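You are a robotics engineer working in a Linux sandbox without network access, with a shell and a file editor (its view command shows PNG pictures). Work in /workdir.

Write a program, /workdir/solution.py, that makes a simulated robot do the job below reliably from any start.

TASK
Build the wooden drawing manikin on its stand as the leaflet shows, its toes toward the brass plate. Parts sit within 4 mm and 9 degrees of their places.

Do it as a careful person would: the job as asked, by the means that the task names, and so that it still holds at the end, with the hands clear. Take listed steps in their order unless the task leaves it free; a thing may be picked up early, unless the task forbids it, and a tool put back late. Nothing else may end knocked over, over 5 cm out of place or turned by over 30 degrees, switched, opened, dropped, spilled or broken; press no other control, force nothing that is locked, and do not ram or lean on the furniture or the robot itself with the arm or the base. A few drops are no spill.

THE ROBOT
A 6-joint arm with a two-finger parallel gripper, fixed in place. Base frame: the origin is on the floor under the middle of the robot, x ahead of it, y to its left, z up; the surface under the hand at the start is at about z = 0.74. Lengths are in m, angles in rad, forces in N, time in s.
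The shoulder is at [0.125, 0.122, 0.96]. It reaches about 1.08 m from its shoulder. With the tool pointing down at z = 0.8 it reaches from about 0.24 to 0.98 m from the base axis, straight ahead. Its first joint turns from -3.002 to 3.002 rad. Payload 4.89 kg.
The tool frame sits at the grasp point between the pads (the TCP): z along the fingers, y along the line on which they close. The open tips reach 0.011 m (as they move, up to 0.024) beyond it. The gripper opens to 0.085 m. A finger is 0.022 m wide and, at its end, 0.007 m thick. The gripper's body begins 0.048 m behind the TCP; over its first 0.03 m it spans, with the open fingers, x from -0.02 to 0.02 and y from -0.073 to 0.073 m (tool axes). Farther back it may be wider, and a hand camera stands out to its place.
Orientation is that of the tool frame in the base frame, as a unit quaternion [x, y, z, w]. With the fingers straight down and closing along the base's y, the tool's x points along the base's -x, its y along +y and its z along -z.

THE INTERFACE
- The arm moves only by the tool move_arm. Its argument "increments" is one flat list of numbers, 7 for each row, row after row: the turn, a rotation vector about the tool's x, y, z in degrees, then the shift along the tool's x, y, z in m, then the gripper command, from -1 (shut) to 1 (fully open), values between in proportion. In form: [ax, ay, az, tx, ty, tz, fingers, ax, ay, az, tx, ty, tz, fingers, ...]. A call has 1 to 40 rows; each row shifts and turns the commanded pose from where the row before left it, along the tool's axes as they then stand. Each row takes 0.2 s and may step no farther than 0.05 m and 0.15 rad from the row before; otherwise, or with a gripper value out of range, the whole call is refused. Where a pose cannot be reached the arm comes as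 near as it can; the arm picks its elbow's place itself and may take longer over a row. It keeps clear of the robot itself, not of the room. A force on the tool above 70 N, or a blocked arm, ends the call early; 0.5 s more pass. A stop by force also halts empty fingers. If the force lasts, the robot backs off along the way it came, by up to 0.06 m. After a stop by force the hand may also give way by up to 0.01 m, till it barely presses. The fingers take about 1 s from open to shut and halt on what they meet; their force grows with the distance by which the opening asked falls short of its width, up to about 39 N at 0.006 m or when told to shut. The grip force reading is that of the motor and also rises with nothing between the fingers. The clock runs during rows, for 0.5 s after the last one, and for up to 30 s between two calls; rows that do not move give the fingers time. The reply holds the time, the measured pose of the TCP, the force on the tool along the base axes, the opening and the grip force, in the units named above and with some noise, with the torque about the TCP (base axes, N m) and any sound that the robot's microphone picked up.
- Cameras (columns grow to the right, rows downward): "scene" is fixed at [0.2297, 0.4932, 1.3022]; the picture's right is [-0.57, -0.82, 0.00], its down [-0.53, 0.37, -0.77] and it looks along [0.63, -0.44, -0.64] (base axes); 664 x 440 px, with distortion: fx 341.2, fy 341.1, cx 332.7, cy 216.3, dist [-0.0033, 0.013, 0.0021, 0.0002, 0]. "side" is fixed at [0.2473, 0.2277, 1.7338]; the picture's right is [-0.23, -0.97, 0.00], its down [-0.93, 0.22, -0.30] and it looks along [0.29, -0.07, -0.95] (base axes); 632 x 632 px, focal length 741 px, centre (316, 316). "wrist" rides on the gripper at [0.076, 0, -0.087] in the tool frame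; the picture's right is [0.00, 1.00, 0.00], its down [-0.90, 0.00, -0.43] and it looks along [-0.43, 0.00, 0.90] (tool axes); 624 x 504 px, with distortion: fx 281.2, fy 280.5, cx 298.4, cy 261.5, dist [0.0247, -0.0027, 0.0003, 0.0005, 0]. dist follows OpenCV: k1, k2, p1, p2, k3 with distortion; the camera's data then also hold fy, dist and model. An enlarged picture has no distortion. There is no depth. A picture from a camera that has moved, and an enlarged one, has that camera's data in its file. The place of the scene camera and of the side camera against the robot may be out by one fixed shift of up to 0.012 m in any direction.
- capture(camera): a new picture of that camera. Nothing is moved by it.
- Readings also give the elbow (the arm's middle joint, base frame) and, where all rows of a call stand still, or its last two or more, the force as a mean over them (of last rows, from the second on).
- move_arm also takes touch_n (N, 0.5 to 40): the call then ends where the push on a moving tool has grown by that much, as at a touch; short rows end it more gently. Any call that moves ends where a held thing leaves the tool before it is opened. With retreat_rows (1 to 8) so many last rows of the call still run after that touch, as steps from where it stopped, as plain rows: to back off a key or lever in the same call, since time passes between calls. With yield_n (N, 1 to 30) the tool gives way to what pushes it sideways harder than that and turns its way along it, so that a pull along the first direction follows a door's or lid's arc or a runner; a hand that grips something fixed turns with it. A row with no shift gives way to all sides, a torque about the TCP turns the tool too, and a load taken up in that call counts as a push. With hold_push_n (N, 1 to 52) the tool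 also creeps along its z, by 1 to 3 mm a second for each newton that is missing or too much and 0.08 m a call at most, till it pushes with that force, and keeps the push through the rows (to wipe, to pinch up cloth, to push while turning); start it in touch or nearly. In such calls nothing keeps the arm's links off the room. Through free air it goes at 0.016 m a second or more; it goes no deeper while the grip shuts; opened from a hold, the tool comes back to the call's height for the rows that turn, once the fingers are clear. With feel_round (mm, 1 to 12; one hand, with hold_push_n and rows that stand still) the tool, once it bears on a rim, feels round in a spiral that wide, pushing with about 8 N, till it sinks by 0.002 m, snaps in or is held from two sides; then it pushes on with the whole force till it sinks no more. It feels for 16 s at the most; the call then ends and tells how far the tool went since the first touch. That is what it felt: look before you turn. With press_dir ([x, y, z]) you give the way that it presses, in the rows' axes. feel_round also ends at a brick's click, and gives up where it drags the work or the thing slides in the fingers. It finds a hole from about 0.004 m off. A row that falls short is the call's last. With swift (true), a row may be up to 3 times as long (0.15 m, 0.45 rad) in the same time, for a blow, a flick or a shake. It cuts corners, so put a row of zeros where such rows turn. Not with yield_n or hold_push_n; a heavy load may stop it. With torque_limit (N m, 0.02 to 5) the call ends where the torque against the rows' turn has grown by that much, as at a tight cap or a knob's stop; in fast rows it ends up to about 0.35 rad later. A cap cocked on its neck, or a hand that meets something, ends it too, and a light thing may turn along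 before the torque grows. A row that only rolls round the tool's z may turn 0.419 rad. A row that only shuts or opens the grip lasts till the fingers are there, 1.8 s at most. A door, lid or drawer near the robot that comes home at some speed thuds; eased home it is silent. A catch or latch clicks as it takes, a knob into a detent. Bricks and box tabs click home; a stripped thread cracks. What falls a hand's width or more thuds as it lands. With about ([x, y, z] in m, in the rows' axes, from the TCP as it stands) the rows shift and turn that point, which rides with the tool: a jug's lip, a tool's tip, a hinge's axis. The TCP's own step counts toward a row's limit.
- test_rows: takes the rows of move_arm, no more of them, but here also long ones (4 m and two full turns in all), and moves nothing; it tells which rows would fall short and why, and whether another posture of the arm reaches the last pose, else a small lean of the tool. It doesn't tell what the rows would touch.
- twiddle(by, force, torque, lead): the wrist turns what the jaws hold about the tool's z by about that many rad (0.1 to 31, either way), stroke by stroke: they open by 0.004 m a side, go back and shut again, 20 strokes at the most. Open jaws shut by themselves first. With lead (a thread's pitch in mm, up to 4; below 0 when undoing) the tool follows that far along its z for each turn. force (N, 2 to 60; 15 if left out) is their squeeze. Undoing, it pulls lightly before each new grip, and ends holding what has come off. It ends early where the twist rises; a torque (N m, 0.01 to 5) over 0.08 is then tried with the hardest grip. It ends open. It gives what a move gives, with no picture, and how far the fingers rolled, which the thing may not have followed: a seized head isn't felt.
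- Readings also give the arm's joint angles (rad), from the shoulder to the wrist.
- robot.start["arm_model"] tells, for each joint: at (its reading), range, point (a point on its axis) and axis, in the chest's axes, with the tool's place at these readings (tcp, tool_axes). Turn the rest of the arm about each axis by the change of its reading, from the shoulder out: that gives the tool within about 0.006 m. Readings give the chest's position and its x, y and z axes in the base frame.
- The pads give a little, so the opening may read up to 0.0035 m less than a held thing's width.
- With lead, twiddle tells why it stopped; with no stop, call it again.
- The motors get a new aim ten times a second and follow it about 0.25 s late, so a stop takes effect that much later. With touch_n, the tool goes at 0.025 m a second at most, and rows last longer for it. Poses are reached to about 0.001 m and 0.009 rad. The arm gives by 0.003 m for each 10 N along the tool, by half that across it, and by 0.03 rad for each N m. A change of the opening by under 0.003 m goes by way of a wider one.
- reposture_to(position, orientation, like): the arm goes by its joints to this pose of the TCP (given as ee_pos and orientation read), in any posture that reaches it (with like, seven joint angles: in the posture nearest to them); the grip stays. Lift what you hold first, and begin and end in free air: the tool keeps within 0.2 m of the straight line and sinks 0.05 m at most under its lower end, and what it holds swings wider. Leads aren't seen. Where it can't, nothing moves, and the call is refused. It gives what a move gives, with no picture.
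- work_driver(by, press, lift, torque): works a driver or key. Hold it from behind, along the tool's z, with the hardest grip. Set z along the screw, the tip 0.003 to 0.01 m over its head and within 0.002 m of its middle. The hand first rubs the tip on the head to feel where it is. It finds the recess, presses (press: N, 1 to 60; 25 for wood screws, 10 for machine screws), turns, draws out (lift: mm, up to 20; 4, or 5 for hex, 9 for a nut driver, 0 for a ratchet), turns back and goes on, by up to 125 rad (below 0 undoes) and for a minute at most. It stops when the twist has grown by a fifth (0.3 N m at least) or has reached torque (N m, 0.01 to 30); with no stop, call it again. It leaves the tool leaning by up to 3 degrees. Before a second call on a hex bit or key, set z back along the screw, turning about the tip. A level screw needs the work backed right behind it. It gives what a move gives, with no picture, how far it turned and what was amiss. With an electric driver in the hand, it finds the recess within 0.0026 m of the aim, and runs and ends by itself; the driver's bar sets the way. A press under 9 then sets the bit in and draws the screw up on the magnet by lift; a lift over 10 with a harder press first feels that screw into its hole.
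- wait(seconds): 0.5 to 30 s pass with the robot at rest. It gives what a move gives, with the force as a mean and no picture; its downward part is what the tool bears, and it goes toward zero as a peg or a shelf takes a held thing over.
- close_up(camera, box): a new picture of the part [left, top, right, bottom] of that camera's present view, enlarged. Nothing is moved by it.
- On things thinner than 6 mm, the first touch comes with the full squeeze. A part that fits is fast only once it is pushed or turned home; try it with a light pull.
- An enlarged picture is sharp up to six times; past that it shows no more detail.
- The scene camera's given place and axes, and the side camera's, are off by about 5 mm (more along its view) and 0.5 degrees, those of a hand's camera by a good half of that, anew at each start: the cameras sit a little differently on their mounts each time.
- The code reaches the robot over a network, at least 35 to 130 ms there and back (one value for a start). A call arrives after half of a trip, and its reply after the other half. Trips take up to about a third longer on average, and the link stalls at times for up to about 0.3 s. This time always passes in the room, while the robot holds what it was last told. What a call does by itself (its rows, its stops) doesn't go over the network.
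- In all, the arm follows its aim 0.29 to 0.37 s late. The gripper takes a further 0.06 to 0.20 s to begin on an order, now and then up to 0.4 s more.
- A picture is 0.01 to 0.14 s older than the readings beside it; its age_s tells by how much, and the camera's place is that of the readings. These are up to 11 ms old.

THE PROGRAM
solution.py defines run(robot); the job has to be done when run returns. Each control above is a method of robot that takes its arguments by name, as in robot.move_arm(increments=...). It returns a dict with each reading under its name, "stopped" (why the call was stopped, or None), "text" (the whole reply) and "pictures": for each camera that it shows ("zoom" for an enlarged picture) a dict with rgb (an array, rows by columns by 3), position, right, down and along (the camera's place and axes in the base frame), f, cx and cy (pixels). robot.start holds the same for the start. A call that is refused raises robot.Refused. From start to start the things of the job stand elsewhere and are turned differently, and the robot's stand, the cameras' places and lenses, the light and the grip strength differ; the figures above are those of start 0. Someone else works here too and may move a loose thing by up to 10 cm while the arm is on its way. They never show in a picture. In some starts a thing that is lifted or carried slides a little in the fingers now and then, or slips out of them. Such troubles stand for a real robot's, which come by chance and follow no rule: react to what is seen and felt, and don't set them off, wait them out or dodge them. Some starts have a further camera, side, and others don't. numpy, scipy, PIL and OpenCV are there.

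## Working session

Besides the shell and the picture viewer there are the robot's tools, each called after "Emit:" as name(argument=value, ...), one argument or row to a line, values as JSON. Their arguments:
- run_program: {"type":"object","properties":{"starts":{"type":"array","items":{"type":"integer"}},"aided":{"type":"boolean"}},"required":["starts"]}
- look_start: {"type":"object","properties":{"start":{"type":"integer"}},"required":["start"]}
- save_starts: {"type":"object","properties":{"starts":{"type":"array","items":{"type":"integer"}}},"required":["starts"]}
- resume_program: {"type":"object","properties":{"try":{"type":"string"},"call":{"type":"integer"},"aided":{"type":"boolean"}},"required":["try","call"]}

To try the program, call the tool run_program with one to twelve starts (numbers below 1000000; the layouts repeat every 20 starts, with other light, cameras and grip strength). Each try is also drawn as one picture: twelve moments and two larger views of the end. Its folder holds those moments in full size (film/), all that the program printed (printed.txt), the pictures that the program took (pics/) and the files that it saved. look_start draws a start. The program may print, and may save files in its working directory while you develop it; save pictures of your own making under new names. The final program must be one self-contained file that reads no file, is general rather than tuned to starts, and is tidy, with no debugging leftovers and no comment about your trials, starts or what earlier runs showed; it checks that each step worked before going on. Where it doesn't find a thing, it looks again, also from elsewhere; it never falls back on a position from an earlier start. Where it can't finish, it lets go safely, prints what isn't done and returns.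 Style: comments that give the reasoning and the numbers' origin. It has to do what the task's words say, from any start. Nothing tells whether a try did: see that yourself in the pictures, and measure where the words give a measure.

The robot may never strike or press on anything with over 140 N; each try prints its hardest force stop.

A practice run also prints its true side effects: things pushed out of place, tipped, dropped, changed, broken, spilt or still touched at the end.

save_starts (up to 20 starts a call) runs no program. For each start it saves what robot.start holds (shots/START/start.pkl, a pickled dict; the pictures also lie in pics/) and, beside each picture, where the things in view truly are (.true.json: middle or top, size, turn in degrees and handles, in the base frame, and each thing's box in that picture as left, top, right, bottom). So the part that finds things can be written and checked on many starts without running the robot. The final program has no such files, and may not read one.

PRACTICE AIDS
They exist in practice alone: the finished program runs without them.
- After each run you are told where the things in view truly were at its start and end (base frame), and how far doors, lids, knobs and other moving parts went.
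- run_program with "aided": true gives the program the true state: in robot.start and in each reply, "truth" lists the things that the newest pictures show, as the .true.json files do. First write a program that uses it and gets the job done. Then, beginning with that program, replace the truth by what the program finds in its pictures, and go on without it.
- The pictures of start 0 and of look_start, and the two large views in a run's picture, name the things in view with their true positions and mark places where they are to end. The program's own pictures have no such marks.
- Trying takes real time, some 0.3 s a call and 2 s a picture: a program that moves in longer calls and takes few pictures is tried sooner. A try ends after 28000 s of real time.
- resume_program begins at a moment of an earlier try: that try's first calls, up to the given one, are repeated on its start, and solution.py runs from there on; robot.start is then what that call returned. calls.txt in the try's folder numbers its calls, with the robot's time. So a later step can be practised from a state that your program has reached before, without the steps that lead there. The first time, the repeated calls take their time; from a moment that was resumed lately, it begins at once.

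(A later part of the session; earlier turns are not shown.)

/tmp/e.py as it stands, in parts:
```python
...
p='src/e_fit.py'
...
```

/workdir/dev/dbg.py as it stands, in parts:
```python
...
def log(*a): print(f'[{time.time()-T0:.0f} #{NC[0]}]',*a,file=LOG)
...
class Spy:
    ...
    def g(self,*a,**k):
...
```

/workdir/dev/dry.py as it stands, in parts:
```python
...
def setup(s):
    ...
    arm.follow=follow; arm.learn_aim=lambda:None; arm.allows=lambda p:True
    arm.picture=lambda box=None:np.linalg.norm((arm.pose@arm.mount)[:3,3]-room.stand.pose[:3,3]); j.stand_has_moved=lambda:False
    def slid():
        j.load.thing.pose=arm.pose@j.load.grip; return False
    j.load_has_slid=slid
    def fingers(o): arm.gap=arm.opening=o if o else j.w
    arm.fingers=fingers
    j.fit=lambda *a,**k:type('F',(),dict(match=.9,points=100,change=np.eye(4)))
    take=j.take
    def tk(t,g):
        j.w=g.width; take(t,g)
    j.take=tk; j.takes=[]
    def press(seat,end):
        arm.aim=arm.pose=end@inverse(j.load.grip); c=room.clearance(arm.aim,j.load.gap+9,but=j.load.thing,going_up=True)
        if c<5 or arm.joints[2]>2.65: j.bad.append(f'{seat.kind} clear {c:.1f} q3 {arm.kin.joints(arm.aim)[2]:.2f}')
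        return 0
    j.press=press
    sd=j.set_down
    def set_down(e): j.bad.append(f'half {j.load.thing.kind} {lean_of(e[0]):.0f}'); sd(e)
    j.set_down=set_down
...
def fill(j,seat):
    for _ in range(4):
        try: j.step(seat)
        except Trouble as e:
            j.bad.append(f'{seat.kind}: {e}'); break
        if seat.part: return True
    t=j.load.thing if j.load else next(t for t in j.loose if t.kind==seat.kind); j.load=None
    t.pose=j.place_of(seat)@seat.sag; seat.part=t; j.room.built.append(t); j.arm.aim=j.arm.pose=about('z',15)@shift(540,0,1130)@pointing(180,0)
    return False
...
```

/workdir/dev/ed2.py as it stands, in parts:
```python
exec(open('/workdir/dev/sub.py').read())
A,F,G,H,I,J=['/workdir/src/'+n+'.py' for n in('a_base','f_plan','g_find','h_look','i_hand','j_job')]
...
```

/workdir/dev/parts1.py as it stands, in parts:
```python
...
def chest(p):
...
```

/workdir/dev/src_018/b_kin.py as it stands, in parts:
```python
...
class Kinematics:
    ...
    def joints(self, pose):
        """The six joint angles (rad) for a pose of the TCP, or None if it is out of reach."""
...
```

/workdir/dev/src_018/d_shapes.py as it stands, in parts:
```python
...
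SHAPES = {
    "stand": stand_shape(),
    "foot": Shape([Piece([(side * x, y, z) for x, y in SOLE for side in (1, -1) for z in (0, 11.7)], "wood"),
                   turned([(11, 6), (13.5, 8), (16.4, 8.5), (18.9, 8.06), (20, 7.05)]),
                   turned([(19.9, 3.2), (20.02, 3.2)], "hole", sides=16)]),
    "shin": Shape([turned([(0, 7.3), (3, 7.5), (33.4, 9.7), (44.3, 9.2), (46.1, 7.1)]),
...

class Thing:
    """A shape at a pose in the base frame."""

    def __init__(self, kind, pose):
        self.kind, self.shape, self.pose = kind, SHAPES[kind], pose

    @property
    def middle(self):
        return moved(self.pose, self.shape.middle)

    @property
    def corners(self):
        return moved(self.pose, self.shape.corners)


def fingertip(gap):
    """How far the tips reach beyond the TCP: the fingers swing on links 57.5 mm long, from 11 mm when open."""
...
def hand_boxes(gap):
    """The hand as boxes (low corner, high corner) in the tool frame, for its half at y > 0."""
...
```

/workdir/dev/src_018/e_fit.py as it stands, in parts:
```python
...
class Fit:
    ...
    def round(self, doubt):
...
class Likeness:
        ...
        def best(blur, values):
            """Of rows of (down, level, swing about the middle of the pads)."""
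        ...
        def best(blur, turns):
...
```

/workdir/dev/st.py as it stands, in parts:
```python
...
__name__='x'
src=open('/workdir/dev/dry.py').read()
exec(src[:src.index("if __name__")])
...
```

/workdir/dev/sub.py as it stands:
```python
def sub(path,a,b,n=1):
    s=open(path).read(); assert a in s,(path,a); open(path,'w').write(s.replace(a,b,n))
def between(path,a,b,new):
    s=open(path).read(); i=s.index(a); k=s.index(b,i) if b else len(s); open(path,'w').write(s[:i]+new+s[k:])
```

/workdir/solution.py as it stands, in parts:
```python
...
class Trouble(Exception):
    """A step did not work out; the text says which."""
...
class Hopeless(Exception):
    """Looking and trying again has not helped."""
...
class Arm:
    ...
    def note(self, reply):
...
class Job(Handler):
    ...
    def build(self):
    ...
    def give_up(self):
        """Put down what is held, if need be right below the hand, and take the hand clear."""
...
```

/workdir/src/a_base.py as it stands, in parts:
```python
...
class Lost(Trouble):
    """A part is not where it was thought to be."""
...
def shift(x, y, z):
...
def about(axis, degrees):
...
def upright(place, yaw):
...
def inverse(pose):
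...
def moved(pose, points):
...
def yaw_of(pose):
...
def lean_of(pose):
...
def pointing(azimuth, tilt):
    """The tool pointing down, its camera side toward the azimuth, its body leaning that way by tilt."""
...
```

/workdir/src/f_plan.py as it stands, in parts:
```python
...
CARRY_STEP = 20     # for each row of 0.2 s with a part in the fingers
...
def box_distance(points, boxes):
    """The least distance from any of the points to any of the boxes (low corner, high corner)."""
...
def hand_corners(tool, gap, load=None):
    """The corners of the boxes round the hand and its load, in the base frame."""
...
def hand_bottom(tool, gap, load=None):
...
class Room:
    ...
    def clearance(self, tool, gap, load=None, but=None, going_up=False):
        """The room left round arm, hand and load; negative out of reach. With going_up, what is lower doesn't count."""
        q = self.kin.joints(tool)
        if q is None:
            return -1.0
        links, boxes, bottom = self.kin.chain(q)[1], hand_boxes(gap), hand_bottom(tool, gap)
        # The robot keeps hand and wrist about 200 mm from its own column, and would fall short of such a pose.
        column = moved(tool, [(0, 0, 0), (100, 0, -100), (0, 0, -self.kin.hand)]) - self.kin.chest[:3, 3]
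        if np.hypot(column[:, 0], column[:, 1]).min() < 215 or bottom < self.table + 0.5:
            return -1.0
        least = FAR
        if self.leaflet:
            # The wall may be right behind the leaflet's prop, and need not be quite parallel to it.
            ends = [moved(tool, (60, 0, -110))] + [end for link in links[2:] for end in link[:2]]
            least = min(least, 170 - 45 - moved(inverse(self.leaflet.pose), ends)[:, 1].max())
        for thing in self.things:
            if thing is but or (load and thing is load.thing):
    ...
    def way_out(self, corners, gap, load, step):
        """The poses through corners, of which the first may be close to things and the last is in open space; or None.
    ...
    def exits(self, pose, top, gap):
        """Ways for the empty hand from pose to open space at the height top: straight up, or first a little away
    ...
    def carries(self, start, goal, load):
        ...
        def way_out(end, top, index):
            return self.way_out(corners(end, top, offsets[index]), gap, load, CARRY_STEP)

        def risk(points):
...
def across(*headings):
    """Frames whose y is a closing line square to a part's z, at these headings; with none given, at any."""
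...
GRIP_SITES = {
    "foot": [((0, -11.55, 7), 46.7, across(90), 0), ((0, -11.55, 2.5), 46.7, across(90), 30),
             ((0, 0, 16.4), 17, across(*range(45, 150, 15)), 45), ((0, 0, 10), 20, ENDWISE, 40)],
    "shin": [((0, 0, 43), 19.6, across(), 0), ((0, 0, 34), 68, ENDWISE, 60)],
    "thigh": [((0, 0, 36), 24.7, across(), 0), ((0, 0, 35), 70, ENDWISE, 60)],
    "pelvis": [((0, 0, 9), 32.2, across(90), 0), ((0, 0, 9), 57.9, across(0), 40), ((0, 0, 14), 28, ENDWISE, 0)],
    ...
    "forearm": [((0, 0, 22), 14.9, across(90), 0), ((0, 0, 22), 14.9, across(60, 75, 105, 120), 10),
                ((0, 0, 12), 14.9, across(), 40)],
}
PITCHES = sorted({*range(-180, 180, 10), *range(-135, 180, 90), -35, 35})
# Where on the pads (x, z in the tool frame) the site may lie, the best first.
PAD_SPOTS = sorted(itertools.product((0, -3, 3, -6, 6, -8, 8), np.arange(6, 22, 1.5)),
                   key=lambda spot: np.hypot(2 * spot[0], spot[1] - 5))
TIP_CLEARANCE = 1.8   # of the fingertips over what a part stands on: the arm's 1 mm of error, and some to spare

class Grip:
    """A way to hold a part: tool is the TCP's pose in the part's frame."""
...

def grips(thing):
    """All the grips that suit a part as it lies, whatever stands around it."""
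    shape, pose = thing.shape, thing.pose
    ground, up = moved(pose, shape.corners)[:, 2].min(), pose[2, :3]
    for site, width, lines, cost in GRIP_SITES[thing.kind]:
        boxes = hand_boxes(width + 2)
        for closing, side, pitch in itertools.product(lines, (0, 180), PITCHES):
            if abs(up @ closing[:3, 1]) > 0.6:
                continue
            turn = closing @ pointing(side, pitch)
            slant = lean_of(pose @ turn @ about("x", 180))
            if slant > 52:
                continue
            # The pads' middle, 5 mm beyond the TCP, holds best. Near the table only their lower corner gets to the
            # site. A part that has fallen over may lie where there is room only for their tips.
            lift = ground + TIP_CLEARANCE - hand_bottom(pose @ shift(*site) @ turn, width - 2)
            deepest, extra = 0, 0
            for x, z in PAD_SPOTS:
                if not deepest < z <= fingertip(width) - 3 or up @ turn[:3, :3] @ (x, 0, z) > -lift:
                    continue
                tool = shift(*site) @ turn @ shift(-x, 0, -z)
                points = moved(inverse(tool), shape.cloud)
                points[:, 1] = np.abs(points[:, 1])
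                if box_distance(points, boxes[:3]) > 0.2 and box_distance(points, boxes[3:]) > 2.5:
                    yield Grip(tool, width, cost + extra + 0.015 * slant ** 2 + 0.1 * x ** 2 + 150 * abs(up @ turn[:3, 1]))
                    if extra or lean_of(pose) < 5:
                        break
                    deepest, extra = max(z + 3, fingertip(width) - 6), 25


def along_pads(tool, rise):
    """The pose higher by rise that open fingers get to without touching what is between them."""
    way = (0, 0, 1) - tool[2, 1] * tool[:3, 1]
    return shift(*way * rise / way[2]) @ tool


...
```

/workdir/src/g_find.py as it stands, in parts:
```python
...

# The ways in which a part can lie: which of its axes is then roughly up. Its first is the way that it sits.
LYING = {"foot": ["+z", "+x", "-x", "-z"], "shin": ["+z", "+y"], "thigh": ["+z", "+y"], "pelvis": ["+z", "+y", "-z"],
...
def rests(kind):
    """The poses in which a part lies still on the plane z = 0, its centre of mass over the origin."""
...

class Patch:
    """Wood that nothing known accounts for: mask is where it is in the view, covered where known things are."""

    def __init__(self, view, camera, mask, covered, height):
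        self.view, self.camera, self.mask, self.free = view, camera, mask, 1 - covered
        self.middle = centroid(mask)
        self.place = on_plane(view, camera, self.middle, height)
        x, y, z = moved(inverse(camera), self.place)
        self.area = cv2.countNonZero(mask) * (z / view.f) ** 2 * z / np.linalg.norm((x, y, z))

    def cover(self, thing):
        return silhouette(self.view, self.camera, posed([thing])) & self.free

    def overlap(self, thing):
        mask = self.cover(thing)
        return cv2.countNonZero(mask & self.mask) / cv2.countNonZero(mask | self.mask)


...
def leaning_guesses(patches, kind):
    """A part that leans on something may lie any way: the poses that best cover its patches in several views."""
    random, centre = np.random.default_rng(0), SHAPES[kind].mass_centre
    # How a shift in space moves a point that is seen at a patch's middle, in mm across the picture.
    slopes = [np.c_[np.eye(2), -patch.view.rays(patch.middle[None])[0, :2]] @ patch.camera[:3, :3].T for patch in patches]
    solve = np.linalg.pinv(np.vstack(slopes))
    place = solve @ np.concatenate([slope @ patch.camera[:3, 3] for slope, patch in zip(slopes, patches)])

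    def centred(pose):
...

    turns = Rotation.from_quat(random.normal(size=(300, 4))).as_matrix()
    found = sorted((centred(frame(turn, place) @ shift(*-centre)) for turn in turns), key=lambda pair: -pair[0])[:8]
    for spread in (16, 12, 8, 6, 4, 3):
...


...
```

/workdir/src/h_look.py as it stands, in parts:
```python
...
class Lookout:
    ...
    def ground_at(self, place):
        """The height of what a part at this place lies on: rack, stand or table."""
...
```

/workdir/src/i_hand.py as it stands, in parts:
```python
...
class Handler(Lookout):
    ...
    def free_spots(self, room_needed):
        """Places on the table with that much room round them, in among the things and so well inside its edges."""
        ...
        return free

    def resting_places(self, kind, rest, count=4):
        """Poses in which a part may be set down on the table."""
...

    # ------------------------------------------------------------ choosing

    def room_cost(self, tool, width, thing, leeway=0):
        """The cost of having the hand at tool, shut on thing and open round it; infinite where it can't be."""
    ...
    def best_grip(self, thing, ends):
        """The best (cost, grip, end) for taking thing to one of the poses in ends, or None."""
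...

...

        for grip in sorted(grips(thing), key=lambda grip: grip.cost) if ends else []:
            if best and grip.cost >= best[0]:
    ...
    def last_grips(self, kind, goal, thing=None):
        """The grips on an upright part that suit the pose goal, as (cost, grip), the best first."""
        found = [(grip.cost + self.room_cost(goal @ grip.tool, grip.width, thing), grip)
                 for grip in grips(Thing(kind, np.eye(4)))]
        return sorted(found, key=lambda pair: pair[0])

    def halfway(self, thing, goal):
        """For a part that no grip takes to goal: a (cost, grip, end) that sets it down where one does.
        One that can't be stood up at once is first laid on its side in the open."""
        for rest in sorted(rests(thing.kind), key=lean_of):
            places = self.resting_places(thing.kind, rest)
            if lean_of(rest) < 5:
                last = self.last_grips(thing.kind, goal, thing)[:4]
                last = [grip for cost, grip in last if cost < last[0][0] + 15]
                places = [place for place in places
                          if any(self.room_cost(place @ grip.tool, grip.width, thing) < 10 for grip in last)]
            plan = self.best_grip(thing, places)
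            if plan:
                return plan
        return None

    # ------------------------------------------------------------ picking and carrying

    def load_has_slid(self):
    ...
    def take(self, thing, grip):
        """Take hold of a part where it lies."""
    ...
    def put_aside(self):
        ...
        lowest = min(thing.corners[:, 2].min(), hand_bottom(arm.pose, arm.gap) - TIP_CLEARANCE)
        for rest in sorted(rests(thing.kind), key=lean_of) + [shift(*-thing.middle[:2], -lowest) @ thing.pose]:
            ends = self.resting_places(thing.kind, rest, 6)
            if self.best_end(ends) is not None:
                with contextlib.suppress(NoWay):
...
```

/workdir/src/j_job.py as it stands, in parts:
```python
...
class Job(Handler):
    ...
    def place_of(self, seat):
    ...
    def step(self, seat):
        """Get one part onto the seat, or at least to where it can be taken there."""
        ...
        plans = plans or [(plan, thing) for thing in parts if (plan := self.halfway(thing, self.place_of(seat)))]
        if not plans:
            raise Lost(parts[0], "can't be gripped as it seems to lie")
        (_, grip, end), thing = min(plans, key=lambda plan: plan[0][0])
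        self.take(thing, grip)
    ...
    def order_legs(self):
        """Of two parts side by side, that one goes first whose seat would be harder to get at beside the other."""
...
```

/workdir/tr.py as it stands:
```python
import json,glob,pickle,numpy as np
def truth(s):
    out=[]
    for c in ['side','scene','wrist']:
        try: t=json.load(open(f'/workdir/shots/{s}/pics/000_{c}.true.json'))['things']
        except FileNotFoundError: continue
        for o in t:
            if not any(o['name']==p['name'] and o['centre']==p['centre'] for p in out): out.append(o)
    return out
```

View /workdir/pics/a.png

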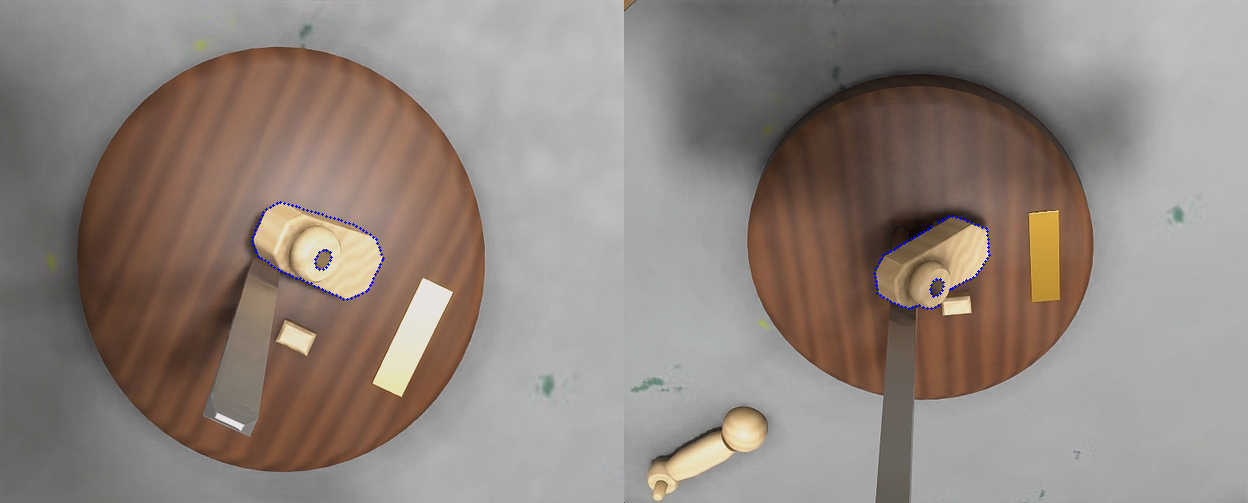

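```bash
cd /workdir; python3 - <<'EOF'
exec(open('/workdir/dev/sub.py').read())
G='/workdir/src/g_find.py'
sub(G,'size=(300, 4)','size=(600, 4)'); sub(G,'key=lambda pair: -pair[0])[:8]','key=lambda pair: -pair[0])[:14]')
sub('/workdir/dev/dry.py',"    j.take=tk; j.takes=[]","    j.take=tk; j.takes=[]; j.lose=lambda t:None")
sub('/workdir/dev/dry.py',"        j.w=g.width; take(t,g)","        j.w=g.width; take(t,g)\n        if g.cost>40: j.bad.append(f'{t.kind} w{g.width} cost {g.cost:.0f}')")
EOF
cat > dev/dry2.py <<'EOF'
exec(open('/workdir/dev/st.py').read())
for s in map(int,sys.argv[1:]):
    j=setup(s); room=j.room; rng=np.random.default_rng(s); j.order_legs(); out=[]
    for seat in j.seats:
        t=next(t for t in j.loose if t.kind==seat.kind); home=t.pose
        if rng.random()<0.6:
            others=np.vstack([moved(o.pose,o.shape.cloud) for o in room.things if o is not t])
            for _ in range(300):
                a=rng.random(); p=home[:3,3]*a+room.stand.pose[:3,3]*(1-a)+rng.normal(0,60,3); rest=rests(t.kind)[rng.integers(1,len(rests(t.kind)))]
                p[2]=j.ground_at(p); t.pose=upright(p,rng.random()*360)@rest
                c=moved(t.pose,t.shape.cloud[::4]); near=others[(np.linalg.norm(others-t.middle,axis=1)<70)&(others[:,2]>p[2]+.5)]
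                if moved(inverse(room.leaflet.pose),p)[1]<-10 and (not len(near) or np.linalg.norm(c[:,None]-near[None],axis=2).min()>1.5): break
            gap=np.linalg.norm(c[:,None]-near[None],axis=2).min() if len(near) else 99
            j.bad=[]; t0=time.time(); ok=fill(j,seat)
            print(s,seat.kind,'lean',round(lean_of(rest)),'on',round(p[2]-room.table),'gap',round(gap),'r',round(np.linalg.norm(p[:2]-j.arm.kin.chest[:2,3])),'ds',round(np.linalg.norm((p-room.stand.pose[:3,3])[:2])),'OK' if ok else 'FAIL',[b for b in j.bad if not ok or 'half' in b],round(time.time()-t0),flush=True)
        else:
            t.pose=j.place_of(seat)@seat.sag; seat.part=t; room.built.append(t)
EOF
(timeout 560 python3 dev/dry2.py 0 3 5 > /tmp/a.txt 2>&1 &) ; timeout 560 python3 dev/dry2.py 9 12 16 > /tmp/b.txt 2>&1; sleep 5; cat /tmp/a.txt /tmp/b.txt | cut -c1-190
```

```text
0 foot lean 90 on 0 gap 99 r 274 ds 204 FAIL ['half foot 90', 'half foot 90', 'half foot 90', 'half foot 90'] 69
0 shin lean 86 on 0 gap 24 r 514 ds 106 OK [] 18
0 shin lean 86 on 20 gap 4 r 412 ds 62 OK ['half shin 0'] 18
0 thigh lean 86 on 20 gap 24 r 533 ds 60 OK ['half thigh 0'] 21
0 chest lean 83 on 0 gap 99 r 634 ds 160 OK ['half chest 0'] 8
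0 upper arm lean 89 on 0 gap 18 r 554 ds 113 OK [] 2
0 upper arm lean 89 on 20 gap 29 r 530 ds 55 FAIL ['upper arm w71.3 cost 114', 'half upper arm 89', 'half upper arm 89', 'half upper arm 89', 'half upper arm 89'] 32
0 forearm lean 94 on 0 gap 34 r 568 ds 231 OK [] 9
3 foot lean 90 on 0 gap 99 r 325 ds 237 OK [] 6
3 foot lean 90 on 0 gap 99 r 366 ds 144 FAIL ['half foot 90', 'half foot 90', 'half foot 90', 'half foot 90'] 71
3 shin lean 86 on 0 gap 4 r 561 ds 99 OK [] 8
3 shin lean 86 on 20 gap 18 r 466 ds 59 OK ['half shin 0'] 19
3 thigh lean 86 on 0 gap 19 r 608 ds 169 OK [] 7
3 waist ball lean 90 on 20 gap 14 r 558 ds 48 FAIL ['half waist ball 90', 'half waist ball 90', 'half waist ball 90', 'half waist ball 90'] 89
3 chest lean 83 on 0 gap 99 r 704 ds 210 OK ['half chest 0'] 10
3 upper arm lean 89 on 0 gap 99 r 502 ds 396 FAIL ['half upper arm 89', 'half upper arm 89', 'half upper arm 89', 'half upper arm 89'] 42
5 shin lean 86 on 0 gap 12 r 719 ds 118 OK [] 10
5 shin lean 86 on 0 gap 16 r 744 ds 129 OK ['half shin 0'] 16
5 pelvis lean 180 on 0 gap 31 r 585 ds 179 FAIL ['half pelvis 180', 'half pelvis 180', 'pelvis w57.9 cost 78', 'half pelvis 99', 'half pelvis 99'] 34
9 foot lean 164 on 0 gap 18 r 643 ds 329 FAIL ['foot w46.7 cost 79', 'half foot 164', 'foot w46.7 cost 79', 'half foot 164', 'foot w46.7 cost 77', 'half foot 164', 'foot w46.7 cost 77', 'hal
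9 shin lean 86 on 0 gap 27 r 386 ds 117 OK [] 11
9 thigh lean 86 on 0 gap 15 r 556 ds 227 OK ['half thigh 0'] 14
9 pelvis lean 180 on 20 gap 3 r 341 ds 42 FAIL ['pelvis w57.9 cost 54', 'half pelvis 180', 'half pelvis 180', 'half pelvis 180', 'pelvis w57.9 cost 78', 'half pelvis 99'] 42
9 head lean 96 on 0 gap 26 r 291 ds 104 FAIL ['half head 96', 'half head 96', 'half head 96', 'half head 96'] 37
9 forearm lean 94 on 0 gap 39 r 485 ds 149 FAIL ['forearm w14.9 cost 63', 'half forearm 94', 'forearm w14.9 cost 53', 'half forearm 94', 'forearm w14.9 cost 53', 'half forearm 94', 'forearm 
12 foot lean 90 on 0 gap 99 r 781 ds 349 OK [] 13
12 foot lean 90 on 0 gap 44 r 824 ds 364 FAIL ['half foot 90', 'half foot 90', 'half foot 90', 'half foot 90'] 41
12 shin lean 86 on 12 gap 12 r 714 ds 187 OK [] 13
12 shin lean 86 on 0 gap 10 r 672 ds 118 OK ['half shin 86', 'half shin 0'] 44
12 thigh lean 86 on 0 gap 13 r 694 ds 126 OK [] 8
12 chest lean 83 on 0 gap 99 r 638 ds 391 OK ['half chest 0'] 9
12 head lean 96 on 0 gap 99 r 627 ds 167 FAIL ['half head 96', 'half head 96', 'half head 96', 'half head 96'] 53
12 forearm lean 94 on 12 gap 99 r 762 ds 210 FAIL ['forearm w14.9 cost 53', 'half forearm 94', 'forearm w14.9 cost 41', 'half forearm 94', 'forearm w14.9 cost 41', 'half forearm 94', 'forear
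16 foot lean 90 on 0 gap 99 r 622 ds 179 OK [] 14
16 shin lean 86 on 12 gap 6 r 734 ds 228 OK [] 18
16 shin lean 86 on 0 gap 2 r 626 ds 91 FAIL ["shin: the shin can't be gripped as it seems to lie"] 5
16 thigh lean 86 on 12 gap 5 r 761 ds 254 OK [] 6
16 thigh lean 86 on 12 gap 99 r 781 ds 255 OK ['half thigh 0'] 18
```

```bash
cd /workdir; cat > dev/ed3.py <<'EOF'
exec(open('/workdir/dev/sub.py').read())
A,F,G,H,I,J=['/workdir/src/'+n+'.py' for n in('a_base','f_plan','g_find','h_look','i_hand','j_job')]
D='/workdir/src/d_shapes.py'
s=open(G).read(); i=s.index('# The ways in which a part can lie'); k=s.index('class Patch'); block=s[i:k]; open(G,'w').write(s[:i]+s[k:])
block+='''# Let go with this tilt, a part drops into its rest: about half the angle at which it would tip the other way.
RIGHTS_ITSELF = {"foot": 27, "pelvis": 25, "waist ball": 22, "upper arm": 25, "chest": 10, "head": 8}


def landings(kind, rest):
    """The poses on the plane z = 0 in which a part may be let go so as to end in rest."""
    tilt = RIGHTS_ITSELF.get(kind)
    poses = [rest] + [rest @ about(axis, sign * tilt) for axis in "xy" for sign in (1, -1) if tilt and abs(rest[2, "xy".index(axis)]) < 0.5]
    return [shift(0, 0, -moved(pose, SHAPES[kind].corners)[:, 2].min()) @ pose for pose in poses]


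'''
sub(D,'class Thing:',block+'class Thing:')
between(F,'def grips(thing):','def along_pads','''def grips(thing, end):
    """All the grips that suit a part both as it lies and in the pose end, whatever stands around it."""
    shape, poses = thing.shape, (thing.pose, end)
    ups = np.array([pose[2, :3] for pose in poses])
    for site, width, lines, cost in GRIP_SITES[thing.kind]:
        boxes, heights = hand_boxes(width + 2), (ups @ (site - shape.corners).T).max(1)
        corners = hand_corners(np.eye(4), width - 2)
        for closing, side, pitch in itertools.product(lines, (0, 180), PITCHES):
            incline = np.abs(ups @ closing[:3, 1]).max()
            if incline > 0.6:
                continue
            turn = closing @ pointing(side, pitch)
            tool_ups = ups @ turn[:3, :3]
            slants = np.degrees(np.arccos(np.clip(-tool_ups[:, 2], -1, 1)))
            if slants.max() > 52:
                continue
            # The pads' middle, 5 mm beyond the TCP, holds best. Near the table only their lower corner gets to the
            # site. A part that has fallen over may lie where there is room only for their tips.
            lifts = TIP_CLEARANCE - heights - (tool_ups @ corners.T).min(1)
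            deepest, extra = 0, 0.015 * np.mean(slants ** 2) + 150 * incline
            for x, z in PAD_SPOTS:
                if not deepest < z <= fingertip(width) - 3 or np.any(tool_ups @ (x, 0, z) > -lifts):
                    continue
                tool = shift(*site) @ turn @ shift(-x, 0, -z)
                points = moved(inverse(tool), shape.cloud)
                points[:, 1] = np.abs(points[:, 1])
                if box_distance(points, boxes[:3]) > 0.2 and box_distance(points, boxes[3:]) > 2.5:
                    yield Grip(tool, width, cost + extra + 0.1 * x ** 2)
                    if deepest or lean_of(thing.pose) < 5:
                        break
                    deepest, extra = max(z + 3, fingertip(width) - 6), extra + 25


''')
sub(F,'((0, 0, 12), 14.9, across(), 40)','((0, 0, 17), 14.9, across(), 40)')
sub(I,'sorted(grips(thing), key=lambda grip: grip.cost) if ends else []','sorted(grips(thing, ends[0]), key=lambda grip: grip.cost) if ends else []')
sub(I,'for grip in grips(Thing(kind, np.eye(4)))]','for grip in grips(Thing(kind, np.eye(4)), goal)]')
between(I,'    def resting_places','    # ------------------------------------------------------------ choosing','''    def resting_places(self, kind, count):
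        """Frames on the table, turned every way, in which there is room for a part."""
        return [upright(spot, yaw) for spot in self.free_spots(SHAPES[kind].radius + 30)[:count] for yaw in range(0, 360, 30)]

''')
between(I,'    def halfway','    # ------------------------------------------------------------ picking','''    def halfway(self, thing, goal):
        """For a part that can't be taken straight to goal: a (cost, grip, end) that sets it down in the open, as
        near to upright as can be, and so turned that a good grip can take it on from there."""
        kind, places = thing.kind, self.resting_places(thing.kind, 4)
        for rest in sorted(rests(kind), key=lean_of):
            onward = [(grip.cost, grip) for better in rests(kind) if lean_of(better) < lean_of(rest) - 30
                      for end in landings(kind, better) for grip in grips(Thing(kind, rest), end)]
            onward = sorted(onward or self.last_grips(kind, goal, thing), key=lambda pair: pair[0])[:4]
            suitable = [place for place in places if any(
                self.room_cost(place @ rest @ grip.tool, grip.width, thing) < 10
                for cost, grip in onward if cost < onward[0][0] + 15)]
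            plans = [plan for end in landings(kind, rest) if (plan := self.best_grip(thing, [place @ end for place in suitable]))]
            if plans:
                return min(plans, key=lambda plan: plan[0])
        return None

''')
sub(I,'''        for rest in sorted(rests(thing.kind), key=lean_of) + [shift(*-thing.middle[:2], -lowest) @ thing.pose]:
            ends = self.resting_places(thing.kind, rest, 6)
''','''        ways = [end for rest in sorted(rests(thing.kind), key=lean_of) for end in landings(thing.kind, rest)]
        places = self.resting_places(thing.kind, 6)
        for way in ways + [shift(*-thing.middle[:2], -lowest) @ thing.pose]:
            ends = [place @ way for place in places]
''')
sub('/workdir/dev/dry.py',"j.lose=lambda t:None","""j.lose=lose""")
sub('/workdir/dev/dry.py',"    take=j.take\n","""    take=j.take
    def lose(t):
        r=max(rests(t.kind),key=lambda r:r[2,:3]@t.pose[2,:3]); t.pose=upright((*t.middle[:2],room.table),yaw_of(t.pose@inverse(r)))@r
""")
EOF
python3 dev/ed3.py; cat > dev/t21.py <<'EOF'
exec(open('/workdir/dev/st.py').read())
for k in GRIP_SITES:
    for r in rests(k)[1:]:
        for b in rests(k):
            if lean_of(b)<lean_of(r)-30:
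                out=[]
                for e in landings(k,b):
                    G=sorted(grips(Thing(k,r),e),key=lambda g:g.cost)
                    if G: g=G[0]; out.append((round(lean_of(e)),len(G),round(g.cost),g.width,round(lean_of(r@g.tool@about('x',180))),round(lean_of(e@g.tool@about('x',180)))))
                if out or lean_of(r)<120: print(k,round(lean_of(r)),'->',round(lean_of(b)),out)
EOF
python3 dev/t21.py
```

```text
foot 90 -> 0 [(27, 1, 36, 46.7, 50, 13)]
foot 90 -> 0 [(27, 1, 36, 46.7, 50, 13)]
foot 164 -> 90 [(117, 5, 97, 46.7, 43, 23)]
foot 164 -> 90 [(117, 5, 97, 46.7, 43, 23)]
shin 86 -> 0 [(0, 7, 29, 19.6, 41, 45)]
thigh 86 -> 0 [(0, 19, 29, 24.7, 41, 45)]
pelvis 99 -> 0 [(25, 7, 61, 57.9, 39, 35)]
pelvis 180 -> 99 [(99, 15, 65, 57.9, 40, 41), (124, 24, 52, 57.9, 30, 26)]
waist ball 90 -> 0 [(22, 10, 38, 26.4, 40, 28)]
waist ball 90 -> 0 [(22, 20, 18, 26.4, 40, 28)]
chest 83 -> 0 [(0, 8, 119, 13.4, 43, 40), (10, 10, 114, 13.4, 43, 30), (10, 4, 126, 13.4, 48, 45), (10, 8, 146, 13.4, 43, 41), (10, 8, 146, 13.4, 43, 41)]
head 96 -> 0 [(0, 11, 36, 28.6, 46, 50), (8, 14, 30, 28.6, 36, 52), (8, 8, 56, 28.6, 46, 50), (8, 8, 56, 28.6, 46, 50)]
upper arm 89 -> 0 []
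upper arm 89 -> 0 []
forearm 94 -> 0 []
```

```bash
cd /workdir; cat > dev/ed4.py <<'EOF'
exec(open('/workdir/dev/sub.py').read())
A,F,G,H,I,J=['/workdir/src/'+n+'.py' for n in('a_base','f_plan','g_find','h_look','i_hand','j_job')]
between(F,'# Where on the pads (x, z','TIP_CLEARANCE = ','')
sub(F,'def grips(thing, end):','''def pad_spots(width):
    """Where on the pads a site may lie, as (cost, x, z) in the tool frame, the best first. Their middle, 5 mm beyond
    the TCP, holds best; but near the table only their lower corner gets to the site."""
    spots = []
    for x, inset in itertools.product((0, -3, 3, -6, 6, -8, 8, -10, 10), np.arange(1, fingertip(width) - 5)):
        z, cost = fingertip(width) - inset, 0.1 * x ** 2 + 12 * max(0, 3 - min(inset, 11 - abs(x)))
        spots.append((np.hypot(2 * x, z - 5) + cost / 3, cost, x, z))
    return [spot[1:] for spot in sorted(spots)]


def grips(thing, end):''')
between(F,'''            # The pads' middle, 5 mm beyond the TCP, holds best. Near''','def along_pads','''            lifts = TIP_CLEARANCE - heights - (tool_ups @ corners.T).min(1)
            deepest, extra = 0, 0.015 * np.mean(slants ** 2) + 150 * incline
            for spot_cost, x, z in spots[np.all(spots[:, 1:] @ tool_ups[:, ::2].T <= -lifts, axis=1)]:
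                if z < deepest:
                    continue
                tool = shift(*site) @ turn @ shift(-x, 0, -z)
                points = moved(inverse(tool), shape.cloud)
                points[:, 1] = np.abs(points[:, 1])
                if box_distance(points, boxes[:3]) > 0.2 and box_distance(points, boxes[3:]) > 2.5:
                    yield Grip(tool, width, cost + extra + spot_cost)
                    if deepest or lean_of(thing.pose) < 5:
                        break
                    # A part that has fallen over may lie where there is room only for the fingers' tips.
                    deepest, extra = max(z + 3, fingertip(width) - 5), extra + 25


''')
sub(F,"corners = hand_corners(np.eye(4), width - 2)","corners, spots = hand_corners(np.eye(4), width - 2), np.array(pad_spots(width))")
sub(F,'((0, -11.55, 7), 46.7, across(90), 0)','((0, -11.55, 8), 46.7, across(90), 0)')
sub(F,'((0, 0, 17), 14.9, across(), 40)','((0, 0, 16), 14.9, across(), 40)')
EOF
python3 dev/ed4.py; python3 dev/t21.py; cat > dev/t23.py <<'EOF'
exec(open('/workdir/dev/st.py').read())
for k in GRIP_SITES:
    t0=time.time(); G=sorted(grips(Thing(k,np.eye(4)),np.eye(4)),key=lambda g:g.cost); seen={}
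    for g in G: seen.setdefault((g.width,round(lean_of(g.tool@about('x',180)))),(round(g.cost),round(float(hand_bottom(g.tool,g.width)),1)))
    print(k,len(G),'%.1fs'%(time.time()-t0),[(w,p,*v) for (w,p),v in seen.items() if p in(0,30,45)])
EOF
python3 dev/t23.py
```

```text
foot 90 -> 0 [(27, 11, 29, 46.7, 40, 23)]
foot 90 -> 0 [(27, 11, 29, 46.7, 40, 23)]
foot 164 -> 90 [(117, 15, 97, 46.7, 43, 23)]
foot 164 -> 90 [(117, 15, 97, 46.7, 43, 23)]
shin 86 -> 0 [(0, 24, 29, 19.6, 41, 45)]
thigh 86 -> 0 [(0, 31, 29, 24.7, 41, 45)]
pelvis 99 -> 0 [(25, 12, 61, 57.9, 39, 35)]
pelvis 180 -> 99 [(99, 15, 65, 57.9, 40, 41), (124, 24, 52, 57.9, 30, 26)]
waist ball 90 -> 0 [(0, 3, 75, 26.4, 45, 45), (22, 39, 38, 26.4, 30, 38)]
waist ball 90 -> 0 [(0, 6, 55, 26.4, 45, 45), (22, 58, 18, 26.4, 30, 38)]
chest 83 -> 0 [(0, 12, 119, 13.4, 43, 40), (10, 16, 114, 13.4, 38, 35), (10, 6, 126, 13.4, 48, 45), (10, 12, 146, 13.4, 43, 41), (10, 12, 146, 13.4, 43, 41)]
head 96 -> 0 [(0, 16, 36, 28.6, 46, 50), (8, 20, 30, 28.6, 36, 52), (8, 12, 56, 28.6, 46, 50), (8, 12, 56, 28.6, 46, 50)]
upper arm 89 -> 0 [(25, 7, 104, 71.3, 50, 15)]
upper arm 89 -> 0 [(25, 7, 104, 71.3, 50, 15)]
forearm 94 -> 0 [(0, 3, 89, 14.9, 49, 45)]
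foot 240 2.7s [(46.7, 0, 0, 3.0), (46.7, 30, 17, 2.9), (46.7, 45, 34, 2.3), (17, 0, 45, 12.4), (17, 30, 62, 11.3), (17, 45, 82, 12.2)]
shin 360 0.5s [(19.6, 0, 0, 24.0), (19.6, 30, 13, 21.0), (19.6, 45, 30, 21.8)]
thigh 360 0.5s [(24.7, 0, 0, 17.0), (24.7, 30, 13, 14.0), (24.7, 45, 30, 14.8)]
pelvis 60 0.1s [(32.2, 0, 0, 2.0), (32.2, 30, 14, 2.4), (32.2, 45, 34, 1.9), (57.9, 0, 40, 3.0), (57.9, 30, 54, 2.4), (57.9, 45, 74, 2.6)]
waist ball 390 0.4s [(26.4, 0, 0, 2.0), (26.4, 30, 14, 2.4), (26.4, 45, 34, 1.9)]
chest 60 2.1s [(33.9, 0, 0, 17.0), (33.9, 30, 13, 13.9), (33.9, 45, 30, 14.5), (13.4, 0, 90, 47.0), (13.4, 30, 107, 46.9), (13.4, 45, 124, 46.3)]
head 360 0.5s [(28.6, 0, 0, 4.0), (28.6, 30, 13, 2.6), (28.6, 45, 30, 2.2)]
upper arm 148 0.2s [(15, 0, 0, 2.6), (15, 30, 17, 2.5), (21.9, 0, 30, 2.0), (15, 45, 34, 1.9), (21.9, 30, 50, 1.9), (71.3, 0, 70, 3.0), (21.9, 45, 79, 2.5), (71.3, 30, 90, 2.9), (71.3, 45, 107, 2.8)]
forearm 488 3.5s [(14.9, 0, 0, 3.0), (14.9, 30, 13, 2.6), (14.9, 45, 30, 2.2)]
```

```bash
cd /workdir; sed -i 's/for _ in range(4):/for _ in range(5):/' dev/dry.py; sed -i 's/            j.bad=\[\]; t0=time.time(); ok=fill(j,seat)/            j.bad=[]; t0=time.time(); tw=[o for o in j.loose if o.kind==t.kind and o is not t]; k0=[o.kind for o in tw]; L=Job.loose; Job.loose=property(lambda s:[o for o in L.fget(s) if o not in tw]); ok=fill(j,seat); Job.loose=L/' dev/dry2.py
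(timeout 570 python3 dev/dry2.py 0 3 5 > /tmp/a.txt 2>&1 &) ; timeout 570 python3 dev/dry2.py 9 12 16 > /tmp/b.txt 2>&1; sleep 3; cat /tmp/a.txt /tmp/b.txt | sed "s/'//g; s/half [a-z ]*//g" | cut -c1-190
```

```text
0 foot lean 90 on 20 gap 6 r 461 ds 37 OK [27] 19
0 shin lean 86 on 0 gap 24 r 514 ds 106 OK [0] 30
0 shin lean 86 on 20 gap 19 r 508 ds 56 OK [0] 36
0 thigh lean 86 on 20 gap 24 r 533 ds 60 OK [0] 31
0 chest lean 83 on 0 gap 99 r 634 ds 160 OK [10] 15
0 upper arm lean 89 on 0 gap 24 r 554 ds 113 OK [89, 25] 24
0 forearm lean 94 on 0 gap 16 r 577 ds 138 OK [0] 26
0 forearm lean 94 on 0 gap 34 r 548 ds 209 OK [0] 81
3 foot lean 90 on 0 gap 99 r 325 ds 237 OK [90, 27] 38
3 foot lean 90 on 12 gap 7 r 505 ds 181 FAIL ["foot: the foot cant be gripped as it seems to lie"] 18
3 shin lean 86 on 0 gap 4 r 561 ds 99 OK [0] 17
3 shin lean 86 on 0 gap 2 r 529 ds 97 OK [86, 0] 28
3 thigh lean 86 on 12 gap 24 r 554 ds 194 OK [0] 18
3 waist ball lean 90 on 0 gap 16 r 612 ds 105 OK [112, 22] 45
3 upper arm lean 89 on 0 gap 99 r 360 ds 157 OK [25] 40
9 foot lean 164 on 0 gap 18 r 643 ds 329 OK [117, 27] 35
9 shin lean 86 on 0 gap 27 r 386 ds 117 OK [86, 0] 32
9 thigh lean 86 on 0 gap 15 r 556 ds 227 OK [0] 18
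9 pelvis lean 180 on 20 gap 3 r 341 ds 42 OK [155, 124, 25] 47
9 head lean 96 on 0 gap 26 r 291 ds 104 OK [88, 8] 35
9 forearm lean 94 on 0 gap 39 r 485 ds 149 FAIL [forearm w14.9 cost 77, 94, forearm w14.9 cost 89, 0, forearm: there is no clear way] 31
12 foot lean 90 on 0 gap 99 r 781 ds 349 OK [27] 12
12 foot lean 90 on 0 gap 43 r 572 ds 124 OK [27] 12
12 shin lean 86 on 12 gap 12 r 714 ds 187 FAIL ["shin: the shin cant be gripped as it seems to lie"] 5
12 shin lean 86 on 0 gap 18 r 631 ds 128 OK [86, 0] 47
12 waist ball lean 90 on 0 gap 26 r 675 ds 105 OK [22] 20
12 head lean 96 on 0 gap 99 r 567 ds 241 OK [8] 23
12 forearm lean 94 on 12 gap 99 r 798 ds 258 OK [94, 0] 168
```

```bash
cd /workdir; cat > dev/t24.py <<'EOF'
src=open('/workdir/dev/dry2.py').read()
src=src.replace("ok=fill(j,seat);","ok=fill2(j,seat);").replace("exec(open('/workdir/dev/st.py').read())","""exec(open('/workdir/dev/st.py').read())
def fill2(j,seat):
    if seat.kind!='forearm':
        t=next(t for t in j.loose if t.kind==seat.kind); t.pose=j.place_of(seat)@seat.sag; seat.part=t; j.room.built.append(t); return True
    for _ in range(4):
        try: j.step(seat)
        except Trouble as e:
            import traceback; print(traceback.format_exc().splitlines()[-8:]); arm,room=j.arm,j.room
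            def sh(p): print(p[:3,3],'lean',lean_of(p@about('x',180)),arm.kin.joints(p),[round(float(room.clearance(shift(0,0,z)@p,arm.gap,j.load,going_up=True)),1) for z in range(0,400,25)])
            sh(arm.aim); sh(j.misses[-1]); print(room.stand.middle,arm.kin.chest[:3,3])
            for p in (arm.aim,j.misses[-1]): print([len(list(room.exits(p,top,arm.gap))) for top in range(800,1300,35)])
            sys.exit()
        if seat.part: return True
""")
exec(src)
EOF
python3 dev/t24.py 9 | tail -7 | cut -c1-600
```

```text
9 head lean 96 on 0 gap 26 r 291 ds 104 OK [] 0
['    ~~~~~~~~~~~~~^^^^^^^', '  File "<string>", line 39, in set_down', '  File "/workdir/src/i_hand.py", line 200, in set_down', '    self.reach(hover)', '    ~~~~~~~~~~^^^^^^^', '  File "/workdir/src/i_hand.py", line 146, in reach', '    raise NoWay("there is no clear way")', 'x.NoWay: there is no clear way']
[526.98  97.32 782.4 ] lean 49.499999999999986 [-0.52  0.52  2.51  3.03  0.71  1.57] [30.0, 17.7, 9.0, 7.9, 0.0, 0.0, 0.0, 0.0, 0.0, 0.0, 2.0, 21.4, 30.0, 30.0, 30.0, 30.0]
[490.44 -34.21 792.64] lean 45.0 [-0.14  0.56  1.85  1.75  2.02  2.63] [14.3, 17.1, 26.7, 30.0, 30.0, 30.0, 29.4, 29.1, 26.8, 26.8, 28.2, 30.0, 30.0, 30.0, 30.0, 30.0]
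[386.  115.  856.5] [ 59.9   -0.08 960.1 ]
[0, 0, 1, 1, 1, 1, 1, 1, 1, 1, 1, 1, 1, 1, 1]
[0, 0, 2, 2, 2, 2, 2, 2, 2, 2, 2, 2, 2, 2, 2]
```

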